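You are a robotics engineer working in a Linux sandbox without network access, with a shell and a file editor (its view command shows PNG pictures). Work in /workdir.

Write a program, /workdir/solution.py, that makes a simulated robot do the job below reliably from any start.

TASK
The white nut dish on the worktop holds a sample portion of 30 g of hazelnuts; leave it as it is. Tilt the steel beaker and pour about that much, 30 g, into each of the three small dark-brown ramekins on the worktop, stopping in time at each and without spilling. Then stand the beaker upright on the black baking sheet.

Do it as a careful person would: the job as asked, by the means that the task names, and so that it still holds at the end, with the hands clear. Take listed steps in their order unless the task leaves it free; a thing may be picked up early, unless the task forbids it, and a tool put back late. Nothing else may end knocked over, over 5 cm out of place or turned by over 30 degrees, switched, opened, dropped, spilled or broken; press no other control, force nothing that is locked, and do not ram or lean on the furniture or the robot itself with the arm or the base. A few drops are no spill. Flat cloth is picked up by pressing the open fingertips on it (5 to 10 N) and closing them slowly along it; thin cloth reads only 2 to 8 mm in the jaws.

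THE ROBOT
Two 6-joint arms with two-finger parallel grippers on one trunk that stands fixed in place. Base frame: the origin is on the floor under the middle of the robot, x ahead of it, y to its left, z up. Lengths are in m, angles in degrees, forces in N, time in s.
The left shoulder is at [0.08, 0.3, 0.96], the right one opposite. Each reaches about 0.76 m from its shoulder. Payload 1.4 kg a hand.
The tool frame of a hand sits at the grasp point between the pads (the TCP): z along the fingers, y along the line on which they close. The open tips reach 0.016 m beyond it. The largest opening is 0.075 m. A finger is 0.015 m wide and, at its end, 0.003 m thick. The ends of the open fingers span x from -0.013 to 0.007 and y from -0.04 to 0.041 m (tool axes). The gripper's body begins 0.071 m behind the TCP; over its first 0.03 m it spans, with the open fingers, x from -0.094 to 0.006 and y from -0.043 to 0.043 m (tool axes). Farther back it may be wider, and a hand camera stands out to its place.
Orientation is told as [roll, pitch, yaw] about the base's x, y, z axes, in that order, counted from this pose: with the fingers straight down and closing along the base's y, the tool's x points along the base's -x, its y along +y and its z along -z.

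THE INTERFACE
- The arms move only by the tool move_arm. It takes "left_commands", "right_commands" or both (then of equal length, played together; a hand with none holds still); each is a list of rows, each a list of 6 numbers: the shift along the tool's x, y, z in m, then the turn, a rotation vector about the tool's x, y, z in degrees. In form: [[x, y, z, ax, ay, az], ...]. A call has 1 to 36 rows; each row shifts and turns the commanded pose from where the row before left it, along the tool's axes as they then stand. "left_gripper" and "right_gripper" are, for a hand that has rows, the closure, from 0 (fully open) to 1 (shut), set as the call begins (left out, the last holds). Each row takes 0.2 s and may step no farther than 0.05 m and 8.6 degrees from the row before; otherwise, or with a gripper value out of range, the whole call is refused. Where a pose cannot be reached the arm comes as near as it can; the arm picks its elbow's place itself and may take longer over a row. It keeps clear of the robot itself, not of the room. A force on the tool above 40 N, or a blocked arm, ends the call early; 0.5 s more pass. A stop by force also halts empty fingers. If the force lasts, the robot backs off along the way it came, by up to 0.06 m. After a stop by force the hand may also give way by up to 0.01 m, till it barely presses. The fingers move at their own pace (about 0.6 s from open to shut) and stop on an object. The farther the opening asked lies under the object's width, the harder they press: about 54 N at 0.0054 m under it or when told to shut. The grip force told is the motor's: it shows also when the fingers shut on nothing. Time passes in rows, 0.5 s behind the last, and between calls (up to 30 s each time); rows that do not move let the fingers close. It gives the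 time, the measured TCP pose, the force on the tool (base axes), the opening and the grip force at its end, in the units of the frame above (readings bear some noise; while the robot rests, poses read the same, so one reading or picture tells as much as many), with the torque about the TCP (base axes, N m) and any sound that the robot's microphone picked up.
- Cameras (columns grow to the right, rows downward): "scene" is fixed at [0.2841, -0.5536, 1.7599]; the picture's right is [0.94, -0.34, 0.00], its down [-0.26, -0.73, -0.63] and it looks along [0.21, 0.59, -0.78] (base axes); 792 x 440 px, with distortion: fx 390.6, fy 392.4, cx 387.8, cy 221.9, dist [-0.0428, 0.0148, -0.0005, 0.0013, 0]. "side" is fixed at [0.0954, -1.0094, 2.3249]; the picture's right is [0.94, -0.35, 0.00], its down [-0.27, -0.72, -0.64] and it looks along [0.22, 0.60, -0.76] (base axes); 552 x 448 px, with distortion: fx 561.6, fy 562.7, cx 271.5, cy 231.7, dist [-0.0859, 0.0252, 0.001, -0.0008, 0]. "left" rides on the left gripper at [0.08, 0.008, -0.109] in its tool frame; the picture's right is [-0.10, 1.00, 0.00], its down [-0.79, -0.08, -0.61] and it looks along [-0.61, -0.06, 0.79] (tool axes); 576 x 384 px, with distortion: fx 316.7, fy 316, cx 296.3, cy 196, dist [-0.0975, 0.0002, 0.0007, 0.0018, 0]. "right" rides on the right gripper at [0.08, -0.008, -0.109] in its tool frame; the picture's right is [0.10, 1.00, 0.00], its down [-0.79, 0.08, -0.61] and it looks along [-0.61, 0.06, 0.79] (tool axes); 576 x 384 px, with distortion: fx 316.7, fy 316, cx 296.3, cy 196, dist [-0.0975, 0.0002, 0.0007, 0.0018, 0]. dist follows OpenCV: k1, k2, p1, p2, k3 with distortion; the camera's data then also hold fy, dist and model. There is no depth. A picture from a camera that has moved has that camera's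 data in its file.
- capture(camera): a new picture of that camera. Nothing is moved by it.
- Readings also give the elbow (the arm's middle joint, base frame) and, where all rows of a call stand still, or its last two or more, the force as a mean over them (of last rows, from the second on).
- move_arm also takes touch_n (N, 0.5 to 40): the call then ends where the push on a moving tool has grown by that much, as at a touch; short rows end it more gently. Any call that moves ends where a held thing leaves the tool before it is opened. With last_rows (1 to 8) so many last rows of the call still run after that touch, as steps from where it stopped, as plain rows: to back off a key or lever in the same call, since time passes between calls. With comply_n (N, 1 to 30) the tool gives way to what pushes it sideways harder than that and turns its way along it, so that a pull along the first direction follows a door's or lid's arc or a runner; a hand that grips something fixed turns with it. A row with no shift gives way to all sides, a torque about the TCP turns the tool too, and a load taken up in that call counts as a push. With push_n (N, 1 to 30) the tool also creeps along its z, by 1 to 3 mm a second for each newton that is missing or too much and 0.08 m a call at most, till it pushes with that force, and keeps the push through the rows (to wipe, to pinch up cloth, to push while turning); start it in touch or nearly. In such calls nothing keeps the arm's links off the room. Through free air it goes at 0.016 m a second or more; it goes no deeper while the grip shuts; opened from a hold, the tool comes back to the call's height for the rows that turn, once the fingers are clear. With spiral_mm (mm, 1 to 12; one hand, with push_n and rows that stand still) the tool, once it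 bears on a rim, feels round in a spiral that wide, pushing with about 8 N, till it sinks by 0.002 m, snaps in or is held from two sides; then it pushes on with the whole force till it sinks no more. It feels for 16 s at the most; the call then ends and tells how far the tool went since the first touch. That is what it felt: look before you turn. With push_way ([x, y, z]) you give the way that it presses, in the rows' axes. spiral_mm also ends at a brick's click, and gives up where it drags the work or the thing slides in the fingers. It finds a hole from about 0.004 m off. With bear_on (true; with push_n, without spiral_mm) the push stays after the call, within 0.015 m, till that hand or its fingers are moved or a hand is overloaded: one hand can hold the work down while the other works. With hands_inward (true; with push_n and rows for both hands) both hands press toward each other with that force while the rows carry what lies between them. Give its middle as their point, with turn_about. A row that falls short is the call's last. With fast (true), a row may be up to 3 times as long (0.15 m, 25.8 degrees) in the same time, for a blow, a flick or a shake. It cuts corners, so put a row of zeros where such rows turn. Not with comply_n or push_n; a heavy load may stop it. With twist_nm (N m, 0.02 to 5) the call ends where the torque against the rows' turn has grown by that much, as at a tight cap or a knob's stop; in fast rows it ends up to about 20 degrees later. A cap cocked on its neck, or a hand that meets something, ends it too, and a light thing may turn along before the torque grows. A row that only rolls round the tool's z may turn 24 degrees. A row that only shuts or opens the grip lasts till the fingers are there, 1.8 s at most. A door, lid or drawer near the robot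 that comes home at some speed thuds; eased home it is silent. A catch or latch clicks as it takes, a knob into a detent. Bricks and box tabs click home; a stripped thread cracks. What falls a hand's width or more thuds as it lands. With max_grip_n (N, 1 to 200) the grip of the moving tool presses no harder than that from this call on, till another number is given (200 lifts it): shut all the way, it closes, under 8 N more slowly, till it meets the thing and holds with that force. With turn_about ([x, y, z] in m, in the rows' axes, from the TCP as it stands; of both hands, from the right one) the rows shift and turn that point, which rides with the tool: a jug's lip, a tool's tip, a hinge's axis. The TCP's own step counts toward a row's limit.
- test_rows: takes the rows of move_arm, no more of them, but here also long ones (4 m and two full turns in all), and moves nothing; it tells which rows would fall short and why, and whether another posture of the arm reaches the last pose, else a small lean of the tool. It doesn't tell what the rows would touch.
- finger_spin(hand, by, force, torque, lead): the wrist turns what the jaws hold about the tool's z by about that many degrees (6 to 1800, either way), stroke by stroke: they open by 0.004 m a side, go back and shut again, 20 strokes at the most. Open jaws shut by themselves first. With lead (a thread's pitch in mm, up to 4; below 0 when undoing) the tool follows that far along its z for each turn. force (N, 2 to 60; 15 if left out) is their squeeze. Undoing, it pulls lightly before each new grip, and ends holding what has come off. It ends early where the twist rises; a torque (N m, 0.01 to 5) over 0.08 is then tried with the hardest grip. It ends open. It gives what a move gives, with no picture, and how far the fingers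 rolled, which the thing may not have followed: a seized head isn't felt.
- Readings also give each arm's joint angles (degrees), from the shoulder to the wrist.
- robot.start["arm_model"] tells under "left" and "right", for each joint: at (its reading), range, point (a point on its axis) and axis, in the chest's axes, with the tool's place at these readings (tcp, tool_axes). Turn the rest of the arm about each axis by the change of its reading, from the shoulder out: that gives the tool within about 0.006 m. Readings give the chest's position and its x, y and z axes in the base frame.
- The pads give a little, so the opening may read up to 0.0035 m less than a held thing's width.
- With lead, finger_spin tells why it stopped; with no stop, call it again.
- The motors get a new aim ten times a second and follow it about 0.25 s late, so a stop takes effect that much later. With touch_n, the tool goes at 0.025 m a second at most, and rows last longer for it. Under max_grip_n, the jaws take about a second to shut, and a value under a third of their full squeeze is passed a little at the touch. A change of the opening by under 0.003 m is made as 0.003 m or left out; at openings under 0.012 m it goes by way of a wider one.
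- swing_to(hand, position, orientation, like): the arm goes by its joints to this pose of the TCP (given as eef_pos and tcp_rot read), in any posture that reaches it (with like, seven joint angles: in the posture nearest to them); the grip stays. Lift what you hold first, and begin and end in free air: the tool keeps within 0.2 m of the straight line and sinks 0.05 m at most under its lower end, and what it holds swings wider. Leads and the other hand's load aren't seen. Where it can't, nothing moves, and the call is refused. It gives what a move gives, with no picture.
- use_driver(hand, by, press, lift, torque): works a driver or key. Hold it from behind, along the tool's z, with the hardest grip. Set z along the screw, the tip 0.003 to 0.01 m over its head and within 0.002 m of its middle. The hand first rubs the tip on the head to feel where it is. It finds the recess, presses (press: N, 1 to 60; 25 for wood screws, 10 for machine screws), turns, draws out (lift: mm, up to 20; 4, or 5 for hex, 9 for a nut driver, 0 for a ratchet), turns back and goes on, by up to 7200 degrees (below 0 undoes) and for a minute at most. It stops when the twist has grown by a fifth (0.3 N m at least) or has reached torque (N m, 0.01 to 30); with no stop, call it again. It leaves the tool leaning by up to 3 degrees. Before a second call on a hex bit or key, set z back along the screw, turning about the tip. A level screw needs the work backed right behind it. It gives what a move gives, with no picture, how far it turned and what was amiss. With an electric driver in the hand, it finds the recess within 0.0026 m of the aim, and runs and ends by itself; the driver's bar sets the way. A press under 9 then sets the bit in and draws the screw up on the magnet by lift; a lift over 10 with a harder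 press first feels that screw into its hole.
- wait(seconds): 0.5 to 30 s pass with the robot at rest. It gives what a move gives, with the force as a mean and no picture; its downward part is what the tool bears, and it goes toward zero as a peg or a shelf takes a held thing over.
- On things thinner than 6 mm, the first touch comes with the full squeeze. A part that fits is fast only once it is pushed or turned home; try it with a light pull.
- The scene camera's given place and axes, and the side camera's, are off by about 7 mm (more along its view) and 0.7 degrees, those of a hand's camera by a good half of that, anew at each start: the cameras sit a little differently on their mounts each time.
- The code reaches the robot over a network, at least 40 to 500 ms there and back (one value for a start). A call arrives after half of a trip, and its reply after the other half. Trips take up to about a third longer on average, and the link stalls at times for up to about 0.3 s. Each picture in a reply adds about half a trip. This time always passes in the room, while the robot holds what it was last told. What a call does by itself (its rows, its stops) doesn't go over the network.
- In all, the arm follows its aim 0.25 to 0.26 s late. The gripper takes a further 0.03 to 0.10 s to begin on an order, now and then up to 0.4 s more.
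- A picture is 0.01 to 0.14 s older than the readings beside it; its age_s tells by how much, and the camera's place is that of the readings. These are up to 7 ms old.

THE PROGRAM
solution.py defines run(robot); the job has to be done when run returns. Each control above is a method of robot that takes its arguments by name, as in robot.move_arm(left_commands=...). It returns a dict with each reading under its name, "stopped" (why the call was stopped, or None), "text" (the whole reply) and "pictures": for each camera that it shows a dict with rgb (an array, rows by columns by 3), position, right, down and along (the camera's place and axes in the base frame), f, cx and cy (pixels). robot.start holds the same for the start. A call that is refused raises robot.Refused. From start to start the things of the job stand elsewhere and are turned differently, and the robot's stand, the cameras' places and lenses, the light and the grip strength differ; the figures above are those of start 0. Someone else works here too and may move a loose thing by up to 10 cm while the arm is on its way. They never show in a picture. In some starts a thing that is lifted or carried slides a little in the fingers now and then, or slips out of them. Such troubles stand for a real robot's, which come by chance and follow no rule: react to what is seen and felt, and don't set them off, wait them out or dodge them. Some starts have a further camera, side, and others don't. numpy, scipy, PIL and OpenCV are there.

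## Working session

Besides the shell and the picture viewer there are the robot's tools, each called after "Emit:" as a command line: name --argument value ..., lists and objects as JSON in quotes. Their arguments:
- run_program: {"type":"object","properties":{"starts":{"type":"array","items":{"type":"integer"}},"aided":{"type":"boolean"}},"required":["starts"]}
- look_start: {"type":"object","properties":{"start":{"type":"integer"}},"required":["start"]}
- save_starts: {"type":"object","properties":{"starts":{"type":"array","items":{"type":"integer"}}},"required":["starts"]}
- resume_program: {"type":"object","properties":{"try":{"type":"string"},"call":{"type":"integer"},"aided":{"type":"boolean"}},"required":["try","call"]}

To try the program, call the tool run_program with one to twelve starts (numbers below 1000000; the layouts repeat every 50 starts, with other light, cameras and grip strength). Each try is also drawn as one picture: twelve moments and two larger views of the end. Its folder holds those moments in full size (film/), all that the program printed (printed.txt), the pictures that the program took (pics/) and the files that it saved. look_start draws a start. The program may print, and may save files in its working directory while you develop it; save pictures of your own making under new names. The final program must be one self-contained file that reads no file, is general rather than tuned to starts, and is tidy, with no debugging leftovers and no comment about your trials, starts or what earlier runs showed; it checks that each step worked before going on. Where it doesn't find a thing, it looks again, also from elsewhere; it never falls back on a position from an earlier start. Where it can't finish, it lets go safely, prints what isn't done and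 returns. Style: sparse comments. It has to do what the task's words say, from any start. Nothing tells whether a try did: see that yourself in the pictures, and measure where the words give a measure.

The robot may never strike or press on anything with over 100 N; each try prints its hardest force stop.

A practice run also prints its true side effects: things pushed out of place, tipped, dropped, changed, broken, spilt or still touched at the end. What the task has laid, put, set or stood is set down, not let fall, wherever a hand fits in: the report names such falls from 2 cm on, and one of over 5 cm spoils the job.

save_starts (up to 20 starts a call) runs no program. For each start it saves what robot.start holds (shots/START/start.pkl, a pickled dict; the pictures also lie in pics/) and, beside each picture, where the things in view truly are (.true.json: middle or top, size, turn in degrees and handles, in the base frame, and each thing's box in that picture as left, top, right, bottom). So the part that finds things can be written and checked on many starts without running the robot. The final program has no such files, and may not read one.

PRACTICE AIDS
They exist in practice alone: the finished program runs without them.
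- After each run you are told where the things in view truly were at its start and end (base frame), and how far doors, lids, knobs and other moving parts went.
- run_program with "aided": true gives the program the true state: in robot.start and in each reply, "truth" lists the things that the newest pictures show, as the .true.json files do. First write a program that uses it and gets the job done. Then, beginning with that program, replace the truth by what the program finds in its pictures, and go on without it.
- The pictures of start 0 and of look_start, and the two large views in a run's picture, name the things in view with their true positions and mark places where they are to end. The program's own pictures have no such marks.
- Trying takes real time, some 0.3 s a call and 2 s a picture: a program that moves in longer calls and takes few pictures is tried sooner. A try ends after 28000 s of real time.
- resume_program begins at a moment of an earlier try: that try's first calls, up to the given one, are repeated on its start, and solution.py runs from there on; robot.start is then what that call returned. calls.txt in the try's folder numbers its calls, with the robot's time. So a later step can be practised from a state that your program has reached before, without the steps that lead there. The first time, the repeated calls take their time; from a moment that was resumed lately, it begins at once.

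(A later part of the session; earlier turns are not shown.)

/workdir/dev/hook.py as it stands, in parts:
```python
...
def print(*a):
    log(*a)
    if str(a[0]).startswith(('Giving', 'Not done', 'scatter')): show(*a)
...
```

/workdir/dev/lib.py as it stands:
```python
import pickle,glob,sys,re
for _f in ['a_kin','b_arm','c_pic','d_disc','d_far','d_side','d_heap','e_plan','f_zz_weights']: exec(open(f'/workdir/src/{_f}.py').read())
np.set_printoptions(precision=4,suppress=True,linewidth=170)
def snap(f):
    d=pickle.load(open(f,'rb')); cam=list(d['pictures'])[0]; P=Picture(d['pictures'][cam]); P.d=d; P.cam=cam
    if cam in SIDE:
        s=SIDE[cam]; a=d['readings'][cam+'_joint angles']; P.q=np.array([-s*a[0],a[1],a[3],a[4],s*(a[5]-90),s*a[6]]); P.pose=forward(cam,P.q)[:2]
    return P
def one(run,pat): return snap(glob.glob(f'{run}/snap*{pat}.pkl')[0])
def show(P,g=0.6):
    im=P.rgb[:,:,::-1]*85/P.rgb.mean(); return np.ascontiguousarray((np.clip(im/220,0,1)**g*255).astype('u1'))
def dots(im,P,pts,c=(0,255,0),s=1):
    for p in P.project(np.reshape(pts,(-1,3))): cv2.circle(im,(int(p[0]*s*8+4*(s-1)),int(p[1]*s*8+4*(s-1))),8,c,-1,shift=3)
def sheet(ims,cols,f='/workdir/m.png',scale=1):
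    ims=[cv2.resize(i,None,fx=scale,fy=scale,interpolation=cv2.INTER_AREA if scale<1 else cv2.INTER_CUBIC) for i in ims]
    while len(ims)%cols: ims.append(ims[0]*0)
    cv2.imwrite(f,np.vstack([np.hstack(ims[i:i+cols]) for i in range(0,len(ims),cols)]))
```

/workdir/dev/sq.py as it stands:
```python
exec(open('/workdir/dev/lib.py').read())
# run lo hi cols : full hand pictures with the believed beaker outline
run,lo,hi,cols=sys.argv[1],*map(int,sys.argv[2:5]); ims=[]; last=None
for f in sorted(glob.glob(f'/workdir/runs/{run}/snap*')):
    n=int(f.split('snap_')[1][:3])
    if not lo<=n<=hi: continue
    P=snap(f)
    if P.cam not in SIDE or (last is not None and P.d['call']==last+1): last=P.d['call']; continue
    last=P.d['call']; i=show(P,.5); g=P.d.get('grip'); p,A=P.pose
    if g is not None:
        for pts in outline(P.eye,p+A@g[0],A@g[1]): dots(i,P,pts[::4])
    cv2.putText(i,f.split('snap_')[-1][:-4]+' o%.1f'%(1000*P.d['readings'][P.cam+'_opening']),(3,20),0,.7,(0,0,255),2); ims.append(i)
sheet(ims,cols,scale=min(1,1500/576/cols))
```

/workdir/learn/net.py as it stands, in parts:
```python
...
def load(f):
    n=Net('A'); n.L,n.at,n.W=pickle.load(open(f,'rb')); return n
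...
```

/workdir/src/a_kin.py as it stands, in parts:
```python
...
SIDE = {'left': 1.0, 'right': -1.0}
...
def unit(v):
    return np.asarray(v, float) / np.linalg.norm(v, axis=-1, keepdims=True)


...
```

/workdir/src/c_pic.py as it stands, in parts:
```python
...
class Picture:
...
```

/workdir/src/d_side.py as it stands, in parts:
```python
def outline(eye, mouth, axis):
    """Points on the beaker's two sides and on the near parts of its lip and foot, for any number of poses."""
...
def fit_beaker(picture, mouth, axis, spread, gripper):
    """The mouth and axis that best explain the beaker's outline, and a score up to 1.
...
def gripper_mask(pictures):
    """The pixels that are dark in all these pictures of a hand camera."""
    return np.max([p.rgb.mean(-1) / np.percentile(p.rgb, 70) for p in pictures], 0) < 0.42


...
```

```bash
cd /workdir; for r in 60 110 83 84 85 103; do echo "== $r"; grep -E "^(fill|stroke)" runs/033_start$r/log.txt | cut -c1-330; done; for r in 104 86; do echo "== $r"; grep -v "^far" runs/033_start$r/log.txt | cut -c1-260 | head -24; done
```

```text
== 60
stroke 0.015
fill 1 r c79 :0 83:0 85:4 4 86.3:7 15 84.6:16 85.4:16 86.2:20 85.2:22 84.3:20 85.1:21 85.9:24 84.9:27 83.9:27 84.7:26 85.5:26 86.3:27 87.1:26 87.9:27 88.7:29 89.5:29 90.3:30 91.1:34 90.1:34 90.9:35 o62.1 d50 sw-3 oh6 (15, 23)
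fill 2 r c116 :0 91.7:2 93.7:8 92.2:8 93.5:10 92.7:12 91.9:18 90.5:18 91.3:19 92.1:25 90.7:30 89.4:30 90.2:30 91:33 90:33 90.8:39 o62.1 d50 sw-3 oh7 (15, 23)
fill 0 r c155 :0 89.4:0 91.4:3 3 93.4:7 6 94.7:12 93.3:14 92.5:14 93.3:14 94.1:14 94.9:18 93.8:18 94.6:20 95.4:19 96.2:24 95:23 95.8:37 o62.1 d51 sw-3 oh7 (15, 23)
== 110
stroke 0.022
fill 0 r c73 :0 83:0 85:2 87:5 14 85.1:17 84.2:18 85:17 85.8:17 86.6:19 87.4:19 88.2:21 87.3:21 88.1:23 87.2:23 88:24 88.8:26 89.6:27 90.4:25 91.2:29 90.2:26 91:27 91.8:27 92.6:31 91.6:29 92.4:31 93.2:37 o59.8 d74 sw9 oh25 (15, 23)
fill 2 r c192 :1 83:1 85:0 87:1 89:6 6 90.3:11 89.1:12 89.9:13 90.7:14 91.5:22 89.8:20 90.6:21 91.4:19 92.2:21 93:20 93.8:23 93:22 93.8:22 94.6:22 95.4:28 94.1:30 93.2:29 94:29 94.8:30 95.6:30 96.4:30 97.2:28 98:32 97:32 97.8:32 98.6:33 99.4:34 100.2:34 101:35 101.8:34 102.6:35 103.4:36 o59.6 d56 sw6 oh31 (25, 23)
fill 1 r c231 :0 98.1:12 95.8:25 93.4:29 92.2:33 91.2:39 o61.2 d61 sw-1 oh16 (15, 23)
== 83
stroke 0.022
fill 2 r c58 :0 83:0 85:0 87:3 3 88.3:3 90.3:11 88.6:11 89.9:13 89:13 89.8:18 88.5:22 87.5:23 88.3:23 89.1:31 87.4:31 88.2:33 87.3:36 o62.5 d49 sw-4 oh6 (15, 23)
fill 0 r c105 :0 86.5:0 88.5:0 90.5:3 7 8 91.8:13 90.6:16 89.5:23 88:29 86.6:30 87.4:29 88.2:30 89:29 89.8:29 90.6:33 89.5:34 90.3:34 91.1:36 o62.5 d49 sw-5 oh7 (15, 23)
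fill 1 r c146 :0 91.9:0 93.9:4 7 92.9:12 91.6:12 92.4:17 91.3:16 92.1:15 92.9:20 91.7:18 92.5:20 93.3:20 94.1:25 92.9:24 93.7:26 94.5:27 95.3:35 93.6:40 o62.3 d49 sw-4 oh8 (15, 23)
== 84
stroke 0.015
fill 2 r c88 :0 83:0 85:0 87:0 89:5 6 90.3:14 88.6:16 87.8:13 88.6:17 87.8:18 88.6:15 89.4:17 90.2:18 91:18 91.8:19 92.6:22 91.6:21 92.4:24 91.5:26 92.3:29 91.3:34 90.1:31 90.9:33 91.7:34 92.5:35 o66.4 d51 sw0 oh13 (15, 23)
fill 0 r c130 :0 93.3:5 5 94.6:6 95.9:18 93.6:19 94.4:19 95.2:21 94.4:23 95.2:23 96:28 94.7:28 95.5:32 94.3:33 95.1:33 95.9:34 96.7:38 o66.0 d51 sw0 oh13 (15, 23)
fill 1 r c174 :0 95.6:0 97.6:5 15 95.6:15 96.4:15 97.2:19 96.1:20 96.9:27 95.3:27 96.1:27 96.9:29 96:30 96.8:31 97.6:33 96.7:33 97.5:32 98.3:37 o66.0 d52 sw1 oh13 (15, 23)
== 85
stroke 0.022
fill 0 r c86 :0 83:0 85:0 87:0 89:3 6 7 90.3:15 88.7:15 89.5:16 90.3:17 91.1:18 91.9:22 90.7:22 91.5:23 92.3:23 93.1:23 93.9:26 92.9:28 92.1:28 92.9:29 93.7:31 94.5:34 93.5:34 94.3:34 95.1:33 95.9:34 96.7:41 o66.2 d49 sw1 oh9 (15, 23)
fill 1 r c123 :0 95.1:0 97.1:5 7 98.4:11 97.3:10 98.6:18 96.9:21 96:26 94.7:22 95.5:25 96.3:27 97.1:30 96.2:29 97:34 95.8:37 o66.1 d50 sw1 oh8 (15, 23)
fill 2 l c196 :0 84.1:0 86.1:0 88.1:0 90.1:0 92.1:0 94.1:0 96.1:2 3 97.4:13 95.5:14 96.3:19 95.2:19 96:24 94.7:23 95.5:22 96.3:31 94.5:31 95.3:31 96.1:31 96.9:36 o62.7 d51 sw-1 oh12 (15, 23)
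== 103
stroke 0.022
fill 0 r c60 :0 83:2 85:3 87:9 85.5:10 86.8:16 85.5:19 84.4:18 85.2:20 86:26 84.7:25 85.5:24 86.3:27 85.4:28 86.2:29 87:32 86.1:32 86.9:37 o64.0 d54 sw-4 oh16 (15, 23)
fill 2 r c125 :0 85.5:0 87.5:0 89.5:1 91.5:8 90:12 89:15 88:14 88.8:14 89.6:18 88.7:17 89.5:19 90.3:22 89.3:25 88.3:23 89.1:27 88.2:34 86.6:33 87.4:34 88.2:33 89:34 89.8:34 90.6:34 91.4:36 o64.0 d53 sw-5 oh15 (15, 23)
fill 1 r c154 :0 90.6:0 92.6:0 94.6:7 93:14 91.5:16 92.3:21 91:22 91.8:23 92.6:25 91.7:29 90.6:29 91.4:36 o63.7 d51 sw-3 oh13 (15, 23)
== 104
stroke 0.015
grasp right c16 [692,-156,1019] [-2,-8,17] stretch -0.15 rise -0.009 o66.2 d46 sw0 oh7 ahead 6
lift c18 load 0.30 o65.6 d47 sw-4 oh10
fill 2 r c91 :0 83:0 85:0 87:0 89:2 91:3 93:3 95:12 93:12 93.8:14 94.6:12 95.4:18 94.2:22 93:25 92.1:24 92.9:24 93.7:27 92.7:28 93.5:27 94.3:26 95.1:27 95.9:29 95.1:26 95.9:28 96.7:28 97.5:30 98.3:27 99.1:30 99.9:34 98.8:33 99.6:35 98.8:38 o59.4 d56 sw15 oh29 
put right c102 [706,-300,1036] [-1,-4,-6] o59.4 d56 sw15 oh29
grasp right c115 [710,-300,1020] [-1,4,16] stretch -0.30 rise -0.009 o62.1 d56 sw1 oh14 ahead 6
lift c117 load 0.44 o64.8 d25 sw5 oh-13
put right c126 [713,-180,1036] [16,1,-3] o64.8 d25 sw5 oh-13
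grasp right c142 [739,-168,1021] [-2,-11,16] stretch -0.30 rise -0.008 o62.9 d52 sw-0 oh10 ahead 5
lift c144 load 0.33 o62.1 d56 sw-5 oh17
fill 0 r c161 :0 83:0 85:0 87:0 89:0 91:0 93:2 95:7 o59.1 d82 sw2 oh40 (15, 23)
put right c171 [539,-75,1037] [9,3,-4] o59.1 d82 sw2 oh40
grasp right c189 [554,-67,1020] [-10,0,16] stretch -0.30 rise -0.010 o64.0 d54 sw-0 oh11 ahead 5
lift c191 load 0.29 o64.0 d56 sw-2 oh19
   !! 235 stopped in row 17 (right hand): the held thing left the tool; the commanded pose is now the measured one
Looking again: the right arm was stopped: stopped in row 17 (right hand): the held thing left the tool; the commanded pose is now the measured one.
Looking again: the beaker is not where it was seen.
Looking again: the beaker is not where it was seen.
Looking again: the beaker is not where it was seen.
Looking again: the beaker is not where it was seen.
Looking again: the beaker is not where it was seen.
Looking again: the beaker is not where it was seen.
Looking again: the beaker is not where it was seen.
Looking again: the beaker is not where it was seen.
== 86
stroke 0.022
grasp right c16 [719,-51,1034] [-7,-16,8] stretch -0.30 rise -0.003 o62.9 d50 sw-0 oh10 ahead 5
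lift c18 load 0.30 o62.9 d51 sw-2 oh11
   !! 41 stopped in row 4 (right hand): the held thing left the tool; the commanded pose is now the measured one
Looking again: the right arm was stopped: stopped in row 4 (right hand): the held thing left the tool; the commanded pose is now the measured one.
Looking again: the beaker is not where it was seen.
Looking again: the beaker is not where it was seen.
Looking again: the beaker is not where it was seen.
Looking again: the beaker is not where it was seen.
Looking again: the beaker is not where it was seen.
Looking again: the beaker is not where it was seen.
Looking again: the beaker is not where it was seen.
Looking again: the beaker is not where it was seen.
Looking again: the beaker is not where it was seen.
Looking again: the beaker is not where it was seen.
Looking again: the beaker is not where it was seen.
Looking again: the beaker is not where it was seen.
Looking again: the beaker is not where it was seen.
Looking again: the beaker is not where it was seen.
Looking again: the beaker is not where it was seen.
Giving up: the job makes no headway.
Estimated portions: 21 g, 0 g, 0 g
Not done: 3 of the ramekins lack their portion.
Not done: the beaker is not known to stand on the baking sheet.
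```

```bash
cd /workdir && for r in 106 3; do echo "== $r"; grep -E "^(fill|stroke|lift|Look)" runs/033_start$r/log.txt | cut -c1-300 | head -24; done
```

```text
== 106
stroke 0.022
lift c18 load 0.27 o62.6 d56 sw-4 oh18
fill 2 r c53 :0 83:1 85:0 87:0 89:0 91:0 93:0 95:8 93.3:11 92.4:17 91.1:15 91.9:17 92.7:15 93.5:19 92.5:26 90.9:27 91.7:28 o60.0 d76 sw2 oh36 (15, 11)
lift c77 load 0.41 o61.9 d53 sw-4 oh14
fill 2 l c100 :28 83:27 83.8:27 84.6:27 85.4:28 86.2:28 87:27 87.8:28 88.6:27 89.4:27 o59.3 d78 sw12 oh12 (15, 23)
lift c126 load 0.32 o62.6 d54 sw-4 oh14
fill 1 r c147 :0 83:0 85:0 87:0 89:0 91:0 93:0 95:0 97:1 99:14 o60.0 d77 sw5 oh25 (15, 23)
lift c174 load 0.31 o62.4 d53 sw-2 oh11
fill 1 r c211 :15 87.1:13 87.9:15 88.7:15 89.5:15 90.3:14 91.1:14 91.9:13 92.7:14 93.5:15 94.3:13 95.1:15 95.9:14 96.7:18 95.7:17 96.5:19 97.3:17 98.1:17 o59.5 d80 sw8 oh31 (15, 23)
lift c238 load 0.28 o62.2 d57 sw-3 oh15
fill 1 r c261 :18 89.2:17 90:17 90.8:16 91.6:17 92.4:16 93.2:17 94:17 94.8:17 95.6:17 96.4:17 o59.8 d77 sw2 oh37 (15, 23)
lift c287 load 0.17 o62.4 d54 sw-3 oh14
fill 1 r c312 :17 89.1:16 89.9:18 89.1:18 89.9:18 90.7:18 91.5:17 92.3:18 93.1:17 93.9:16 94.7:21 93.5:23 o59.3 d77 sw5 oh31 (15, 23)
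lift c338 load 0.23 o66.1 d3 sw5 oh-32
lift c365 load 0.31 o61.9 d59 sw-2 oh15
fill 1 r c406 :26 85.4:26 86.2:24 87:24 87.8:25 88.6:26 89.4:26 90.2:27 91:27 91.8:24 92.6:25 93.4:25 94.2:24 95:24 95.8:25 96.6:27 97.4:24 98.2:24 99:23 99.8:23 o59.7 d79 sw3 oh37 (15, 23)
lift c432 load 0.26 o62.2 d56 sw-2 oh17
== 3
stroke 0.022
lift c18 load 0.30 o66.4 d51 sw-2 oh13
fill 0 r c47 :0 83:1 85:4 11 83.5:11 84.8:17 83.4:17 84.2:18 85:18 85.8:19 86.6:19 87.4:20 88.2:19 o59.2 d76 sw9 oh22 (15, 23)
lift c73 load 0.28 o65.5 d13 sw-1 oh-24
lift c97 load 0.31 o61.5 d53 sw-2 oh12
fill 0 r c112 :20 83:19 83.8:19 84.6:20 85.4:18 86.2:19 o59.2 d76 sw7 oh19 (15, 23)
lift c139 load 0.27 o64.7 d50 sw-2 oh10
fill 0 r c177 :20 83:22 83.8:19 84.6:21 85.4:20 86.2:19 87:20 87.8:22 88.6:20 89.4:23 88.5:24 89.3:27 88.3:31 87.3:31 88.1:32 88.9:37 o61.8 d52 sw-3 oh13 (15, 23)
fill 2 r c214 :0 87.7:0 89.7:0 91.7:2 2 93.7:5 8 92.7:8 94:16 92.2:14 93:19 92.1:18 92.9:18 93.7:19 94.5:18 95.3:21 94.4:21 o59.2 d77 sw13 oh20 (15, 23)
lift c237 load 0.28 o61.8 d50 sw-2 oh12
fill 2 r c286 :21 83:20 83.8:20 84.6:20 85.4:21 86.2:21 87:21 87.8:18 88.6:20 89.4:20 90.2:20 91:21 91.8:23 91:21 91.8:21 92.6:22 93.4:21 94.2:19 95:21 95.8:21 96.6:23 97.4:21 o59.2 d77 sw9 oh21 (15, 23)
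lift c309 load 0.20 o62.3 d46 sw-3 oh3
fill 2 r c356 :22 88.2:24 89:24 89.8:22 90.6:22 91.4:22 92.2:23 93:22 93.8:25 92.9:24 93.7:26 94.5:25 95.3:25 96.1:25 96.9:25 97.7:26 98.5:27 99.3:25 100.1:27 100.9:29 101.7:30 102.5:29 o60.3 d65 sw21 oh0 (15, 23)
lift c380 load 0.29 o62.9 d46 sw-2 oh1
fill 2 r c401 :29 84.6:31 83.7:28 84.5:28 85.3:31 86.1:29 86.9:29 87.7:30 88.5:30 o61.5 d41 sw5 oh-10 (15, 23)
lift c429 load 0.25 o61.2 d58 sw-2 oh16
```

```bash
cd /workdir && cat dev/gseq.py; python dev/gseq.py 033_start86 033_start104 | cut -c1-1800; ls runs/033_start86 | sed -n 5,24p | tr '\n' ' '; python dev/sq.py 033_start86 5 16 4
```

```text
exec(open('/workdir/dev/lib.py').read())
# believed grip before each picture: depth, ahead, swing
for run in sys.argv[1:]:
    o=[]; last=None
    for f in sorted(glob.glob(f'/workdir/runs/{run}/snap*')):
        d=pickle.load(open(f,'rb')); cam=list(d['pictures'])[0]; g=d.get('grip')
        if cam not in SIDE or g is None or 'standing' in f or 'beaker' in f: continue
        if last is not None and d['call']==last+1: last=d['call']; continue
        last=d['call']; m,a=g; u=np.cross([0,1,0],a)
        o.append(('\n ' if 'lift' in f else '')+'%.1f:%.0f/%.0f/%.0f'%(1000*d['readings'][cam+'_opening'],1000*m@a,1000*(m-.04*a)@u*np.sign(u[2]),np.degrees(np.arcsin(-a[2]))-20))
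    print(run,' '.join(o))
033_start86 
 62.9:50/5/-0 62.9:51/4/-2 62.9:52/4/-4 62.6:53/3/-5 61.5:53/3/-5 60.5:58/8/-6 60.5:59/10/-7 60.5:57/10/-7 60.5:56/10/-7 60.5:56/10/-7 60.5:56/10/-7 60.5:57/10/-7
033_start104 
 65.6:46/6/0 64.0:47/4/-4 64.0:48/6/-6 64.0:48/6/-6 62.9:49/7/-6 62.9:51/8/-7 62.4:50/8/-7 62.1:54/10/-4 61.8:56/11/-2 61.6:60/11/0 61.6:61/12/1 60.8:61/12/1 60.8:69/13/6 60.8:70/13/8 60.8:70/14/9 59.7:70/14/9 59.4:68/19/15 59.4:68/21/18 59.4:67/25/16 59.4:66/27/16 59.4:64/28/16 59.4:62/28/16 59.4:56/30/16 59.4:60/28/18 59.4:61/28/17 59.4:56/30/16 59.4:55/30/17 59.4:55/30/17 59.4:54/30/16 59.4:55/31/16 59.4:55/32/16 59.4:54/32/17 59.4:54/33/15 59.4:54/33/15 59.4:56/35/15 
 64.8:56/6/1 64.8:25/4/5 
 62.1:52/5/-0 61.8:56/3/-5 61.8:58/4/-7 61.8:58/4/-7 62.1:58/4/-6 62.1:58/5/-6 61.8:58/5/-6 60.8:58/5/-6 59.1:67/11/-2 59.1:82/16/2 
 64.0:54/5/-0 63.7:56/8/-2 63.7:55/18/-5 63.7:54/24/-4 63.7:55/23/-6 62.9:54/25/-4 62.9:55/25/-6 62.9:55/26/-6 62.1:55/26/-4 62.1:56/27/-6 62.1:55/27/-7 62.1:54/28/-5 62.1:56/28/-6 61.3:56/27/-7 61.6:57/30/-4 61.6:55/30/-4 61.6:55/31/-4 61.6:55/31/-4 61.6:56/29/-6 61.6:56/29/-6 61.3:56/30/-4
pics printed.txt snap_001_scene_far.pkl snap_002_side_far.pkl snap_003_right_beaker.pkl snap_004_right_standing.pkl snap_005_right_lift.pkl snap_006_right_0_first.pkl snap_007_right_0_first.pkl snap_008_right_0_t83.pkl snap_009_right_0_t85.pkl snap_010_right_0_t85.pkl snap_011_right_0_t86.3.pkl snap_012_right_0_t87.6.pkl snap_013_right_0_t85.9.pkl snap_014_right_0_t86.7.pkl snap_015_right_0_t85.8.pkl snap_016_right_0_t84.5.pkl snap_017_scene_far.pkl snap_018_side_far.pkl 
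```

View /workdir/m.png

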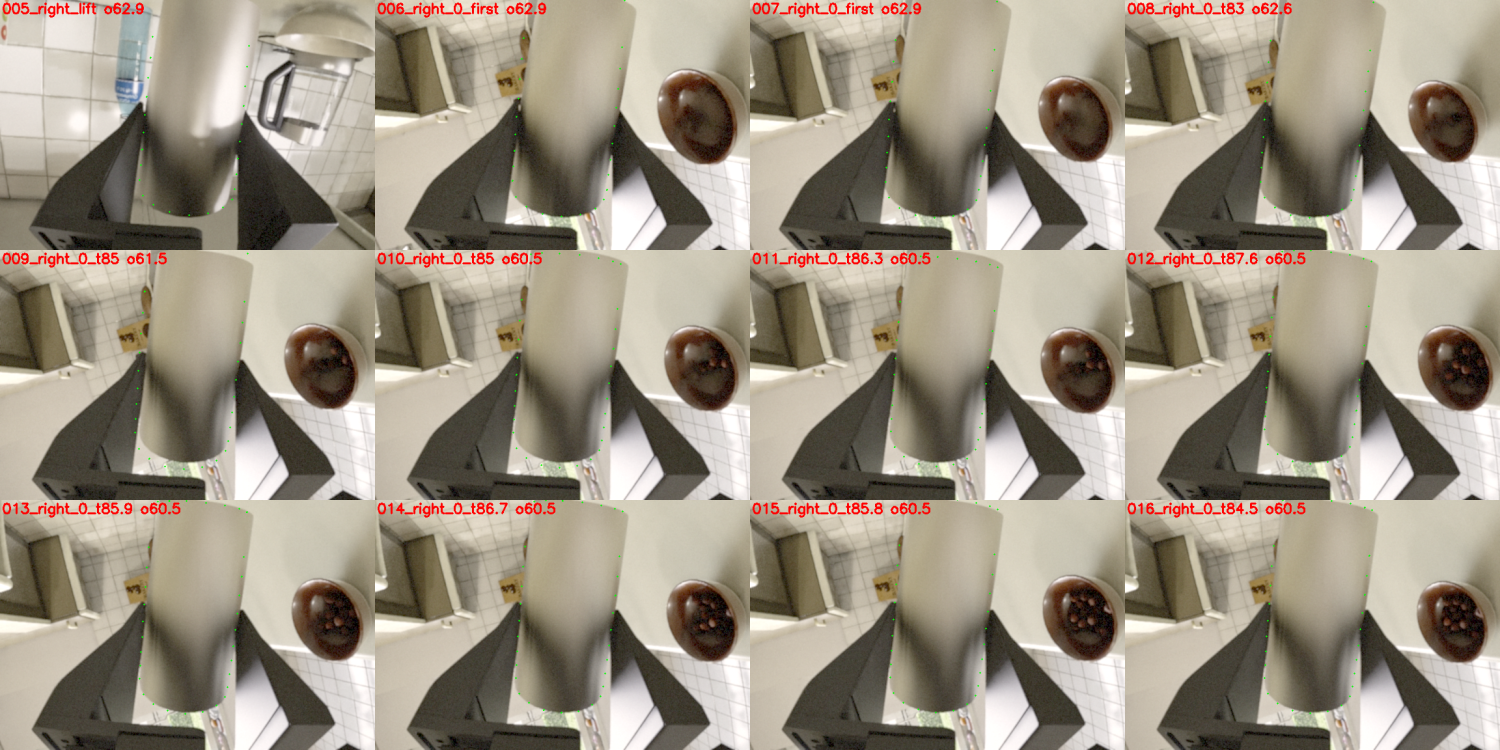

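```bash
cd /workdir && cat > dev/g2.py <<'E'
exec(open('/workdir/dev/lib.py').read())
# wide refit of held pictures
def held(run):
    fs=sorted(glob.glob(f'/workdir/runs/{run}/snap*')); E={}; G={}; last=None
    st=pickle.load(open('/workdir/shots/%d/start.pkl'%(int(run.split('start')[1])%50),'rb'))
    for f in fs:
        P=snap(f)
        if P.cam not in SIDE: continue
        if 'beaker' in f: E[P.cam]=P; continue
        if 'standing' in f:
            if P.d['readings'][P.cam+'_opening']>.074 and P.cam in E: G[P.cam]=gripper_mask([E[P.cam],P,Picture(st['pictures'][P.cam])])
            continue
        if P.d.get('grip') is None or P.d['readings'][P.cam+'_opening']>.073: continue
        if last is not None and P.d['call']==last+1: last=P.d['call']; continue
        last=P.d['call']; P.f=f; P.mask=G[P.cam]; P.o=P.d['readings'][P.cam+'_opening']; yield P
def nums(m,a): u=np.cross([0,1,0],a); return 1000*m@a,1000*m@u*np.sign(u[2]),np.degrees(np.arcsin(-a[2]))-20
if __name__=='__main__':
    run=sys.argv[1]; ims=[]
    for P in list(held(run))[int(sys.argv[2]):int(sys.argv[3])]:
        p,A=P.pose; m,a=P.d['grip']; u=np.cross([0,1,0],a); u*=np.sign(u[2]); R=[]
        for da in (0,.008,.016):
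            mm,ax,s=fit_beaker(P,p+A@(m+da*u),A@a,np.array([.005,.002,.007,.09,.035]),P.mask); R.append((s,mm,ax))
        print(P.f.split('snap_')[1][:-4].ljust(20),'%.1f'%(1000*P.o),'| %.0f/%.0f/%.0f |'%nums(m,a),' '.join('%.0f/%.0f/%.0f'%nums(A.T@(mm-p),unit(A.T@ax*[1,0,1]))+' (%.2f)'%s for s,mm,ax in R))
        s,mm,ax=max(R,key=lambda r:r[0]); i=cv2.resize(show(P,.5),None,fx=2,fy=2)
        for pts in outline(P.eye,mm,ax): dots(i,P,pts[::3],s=2)
        ims.append(i[:,350:850].copy())
    sheet(ims[::max(1,len(ims)//4)][:4],4,scale=.75)
E
python dev/g2.py 033_start86 2 10
```

```text
007_right_0_first    62.9 | 52/4/-4 | 53/3/-5 (0.95) 53/4/-5 (0.98) 53/4/-5 (0.97)
008_right_0_t83      62.6 | 53/3/-5 | 54/4/-5 (0.95) 54/3/-5 (0.95) 53/3/-5 (0.95)
009_right_0_t85      61.5 | 53/3/-5 | 56/10/-7 (0.91) 56/11/-7 (0.91) 56/11/-7 (0.91)
010_right_0_t85      60.5 | 58/8/-6 | 56/10/-7 (0.92) 56/10/-7 (0.91) 56/10/-7 (0.91)
011_right_0_t86.3    60.5 | 59/10/-7 | 56/10/-7 (0.90) 56/10/-6 (0.90) 56/10/-7 (0.90)
012_right_0_t87.6    60.5 | 57/10/-7 | 56/10/-7 (0.91) 56/10/-7 (0.91) 56/10/-7 (0.91)
013_right_0_t85.9    60.5 | 56/10/-7 | 56/10/-7 (0.93) 56/10/-7 (0.93) 56/10/-7 (0.93)
014_right_0_t86.7    60.5 | 56/10/-7 | 56/10/-6 (0.91) 56/10/-7 (0.91) 56/10/-7 (0.90)
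```

View /workdir/m.png

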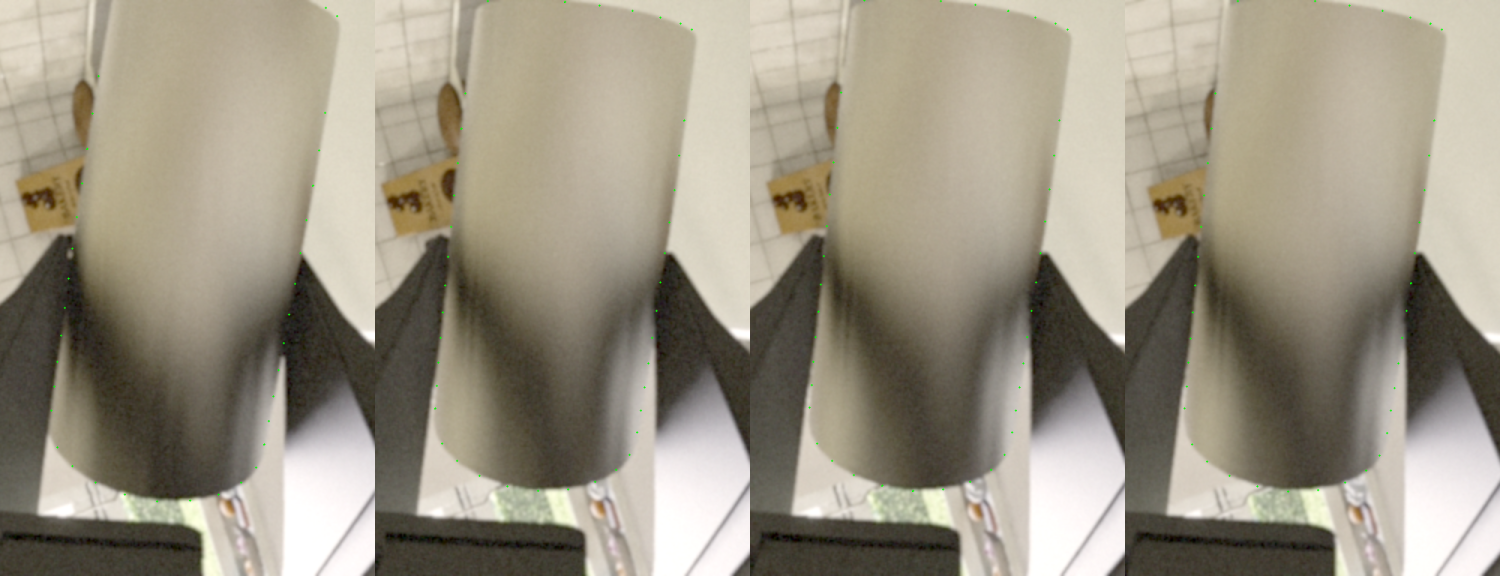

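```bash
cd /workdir && python - <<'E'
import subprocess,re
out=subprocess.run('python dev/gseq.py 033_start110 033_start106 033_start3 031_start54 031_start80 030_start1 030_start3 030_start7 030_start72 029_start22 029_start9 029_start1 033_start60 033_start84 033_start85'.split(),capture_output=True,text=True).stdout
for line in out.split('\n'):
    t=line.split()
    if not t: continue
    if 'start' in t[0]: print(t[0]); continue
    o=[]; last=None
    for k,x in enumerate(t):
        v=list(map(float,re.split('[:/]',x)))
        if k==len(t)-1 or last is None or abs(v[1]-last[1])>=6 or abs(v[2]-last[2])>=4: o.append('[%d]%s'%(k,x)); last=v
    print('   ',' '.join(o))
E
```

```text
033_start110
    [0]64.8:56/5/0 [2]64.8:62/2/-1 [6]61.2:64/6/-1 [11]60.4:69/12/4 [18]60.2:71/16/9 [29]60.0:74/16/9
    [0]62.4:50/5/-0 [10]61.6:56/5/-4 [14]61.2:62/9/-2 [27]60.0:68/14/6 [30]60.0:62/17/7 [33]59.6:63/21/8 [35]59.4:58/27/10 [40]59.4:56/30/6
    [0]62.0:52/5/-0 [2]61.8:53/1/-2 [4]61.2:60/2/-2 [9]75.0:60/2/-1
033_start106
    [0]62.6:54/5/0 [5]61.4:66/8/-2 [16]60.2:73/16/2 [18]60.0:76/17/2
    [0]61.9:50/4/-0 [4]60.9:58/4/-2 [6]60.4:67/4/4 [10]60.0:73/4/9 [12]59.2:78/5/12
    [0]62.6:53/5/-0 [2]61.7:60/4/-3 [8]60.9:66/6/-0 [11]60.0:77/9/5
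    [0]62.4:52/4/-0 [5]61.9:59/5/-3 [11]61.0:67/7/1 [14]60.5:73/8/5 [17]60.2:75/14/7 [19]59.5:80/18/8
    [0]62.2:56/6/0 [2]61.5:62/5/-2 [7]60.9:68/7/0 [9]60.4:73/15/1 [12]59.8:77/18/2
    [0]62.4:53/6/0 [3]61.5:60/5/-3 [12]59.8:68/8/1 [13]59.3:77/15/5
    [0]66.1:51/5/-0 [1]66.1:3/-1/5
    [0]61.9:52/5/-0 [1]61.4:59/3/-2 [2]61.4:65/5/-1 [9]60.7:68/11/2 [12]60.5:70/15/3 [21]59.3:79/18/3
    [0]62.2:54/7/0 [2]61.0:64/7/-0 [3]75.0:64/7/-0
033_start3
    [0]66.4:53/6/0 [10]60.9:60/8/0 [12]59.7:69/10/4 [15]59.2:76/12/9
    [0]65.5:54/5/0 [1]65.5:13/-2/-1
    [0]61.5:52/4/-0 [2]60.6:63/4/-0 [7]59.2:76/6/6 [8]59.2:76/6/7
    [0]64.7:51/5/-0 [24]60.9:57/7/1 [26]60.6:64/9/3 [32]59.4:72/10/7 [35]59.2:76/14/11 [36]59.2:77/16/13
    [0]61.8:52/5/-0 [15]60.6:58/6/-2 [19]60.0:68/7/4 [21]59.4:74/9/6 [25]59.2:77/11/9
    [0]62.3:53/5/-1 [1]61.8:46/-1/-3 [3]61.8:44/-5/-0 [10]61.5:46/1/5 [15]60.6:54/6/8 [18]60.3:58/10/10 [22]60.3:64/8/18 [24]60.3:65/12/21
    [0]62.9:50/4/-0 [1]62.6:46/-3/-2 [10]61.5:41/-3/5
    [0]61.2:53/5/-0 [2]60.6:60/5/-1 [3]74.8:60/5/-1
031_start54
    [0]66.1:55/7/0
    [0]64.8:50/5/-0 [7]61.2:60/10/-5 [9]59.8:65/14/3 [10]59.8:71/10/1 [13]59.2:78/8/4
    [0]62.3:52/6/-0 [1]61.9:51/2/-6 [17]61.2:60/1/-2 [23]59.2:67/2/3 [24]59.2:79/4/8
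    [0]65.1:52/5/-0 [1]65.1:20/13/-20
    [0]61.9:53/5/0 [2]61.6:55/-2/-5 [17]74.9:56/-3/-5
031_start80
    [0]67.0:54/6/-0 [2]67.0:52/2/-2 [4]62.4:53/6/-2 [14]62.0:54/10/1 [16]61.7:60/10/3 [21]60.7:68/19/8 [23]59.4:73/23/13 [24]59.7:77/25/14
    [0]62.4:53/5/0 [5]61.7:59/6/-5 [14]60.7:69/8/-0 [15]60.7:69/9/1
    [0]62.0:55/5/0 [9]60.7:63/6/-2 [10]61.1:69/7/1 [15]59.7:75/9/2 [16]59.1:77/9/4
    [0]63.0:52/4/-0 [1]63.0:52/4/-2
    [0]62.7:54/7/0 [2]62.0:57/5/-4
    [0]63.0:51/4/-0 [3]74.9:49/5/0
030_start1
    [0]62.7:56/5/0 [6]60.8:63/7/7 [7]60.8:70/8/10 [15]57.8:84/17/15
    [0]62.8:53/5/-0 [9]61.7:59/6/-6 [17]61.0:62/7/-3
    [0]67.7:56/6/0 [1]67.2:53/-1/-1 [3]75.0:51/-4/0
030_start3
    [0]66.1:54/5/0 [6]61.2:61/10/-1 [20]60.0:63/15/5 [21]59.7:67/12/5
    [0]61.5:55/6/0 [5]60.9:48/5/-4 [6]60.9:55/5/-3 [9]60.3:61/6/-1 [12]60.0:68/7/1 [13]60.0:62/10/2 [14]75.1:62/10/2
030_start7
    [0]66.7:52/5/-1 [1]66.7:46/0/0
    [0]64.7:55/5/0 [9]62.4:56/9/-2 [16]61.6:62/11/5 [31]60.1:67/12/12
    [0]62.8:54/4/0 [5]62.4:50/0/0 [8]74.9:50/0/1
030_start72
    [0]64.3:51/5/-0 [7]63.2:54/9/-5
    [0]63.7:50/5/-0 [3]62.1:53/10/-3 [12]60.3:60/14/1 [14]60.3:60/15/1
    [0]63.0:50/4/-0 [9]62.1:53/6/0
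    [0]68.0:52/5/-0 [4]75.0:53/6/-5
029_start22
    [0]66.4:50/5/-0 [4]61.3:60/6/-1 [7]61.0:62/12/-1 [11]60.2:66/16/-0 [16]59.1:78/27/2
    [0]67.8:51/5/-0 [5]63.7:49/10/0 [8]62.6:51/14/0 [12]61.8:59/16/10 [16]61.3:65/19/15 [21]61.3:65/20/16
    [0]62.6:53/4/0 [2]61.3:62/5/4 [4]59.9:74/9/12 [5]59.9:77/11/14
    [0]62.6:53/7/0 [5]61.8:59/7/2
    [0]69.7:53/4/-0 [1]69.7:17/6/-0
    [0]65.9:54/4/0 [3]74.5:53/6/1
029_start9
    [0]65.9:53/6/0 [1]65.9:9/3/-6
    [0]61.9:54/6/-0 [7]61.6:60/7/-2 [20]60.8:66/10/6 [22]60.8:68/12/7
    [0]63.4:50/3/-1 [2]62.6:48/-4/-2 [8]61.2:61/-1/9 [15]60.1:68/2/14 [17]59.8:77/5/17
    [0]64.4:52/4/-0 [1]62.6:52/0/0 [3]74.9:54/-2/-2
029_start1
    [0]68.5:51/6/-0 [1]67.9:52/2/1 [2]67.9:46/-6/0 [20]62.5:54/1/3 [22]62.1:52/3/5
    [0]66.8:54/6/0 [5]61.4:60/15/-6 [7]59.8:75/18/-5 [9]58.8:80/18/-5
    [0]67.6:55/6/1 [1]67.5:53/1/2 [3]75.0:50/-1/2
033_start60
    [0]62.4:52/6/0 [1]62.1:52/1/-2 [63]75.0:51/-1/-3
033_start84
    [0]67.0:52/5/-0 [38]66.4:53/9/-1 [71]75.0:52/12/2
033_start85
    [0]66.5:52/6/-0 [47]66.1:50/5/1
    [0]63.0:53/5/-0 [23]62.7:51/6/-1
    [0]65.8:54/5/-0 [4]75.0:51/5/-1
```

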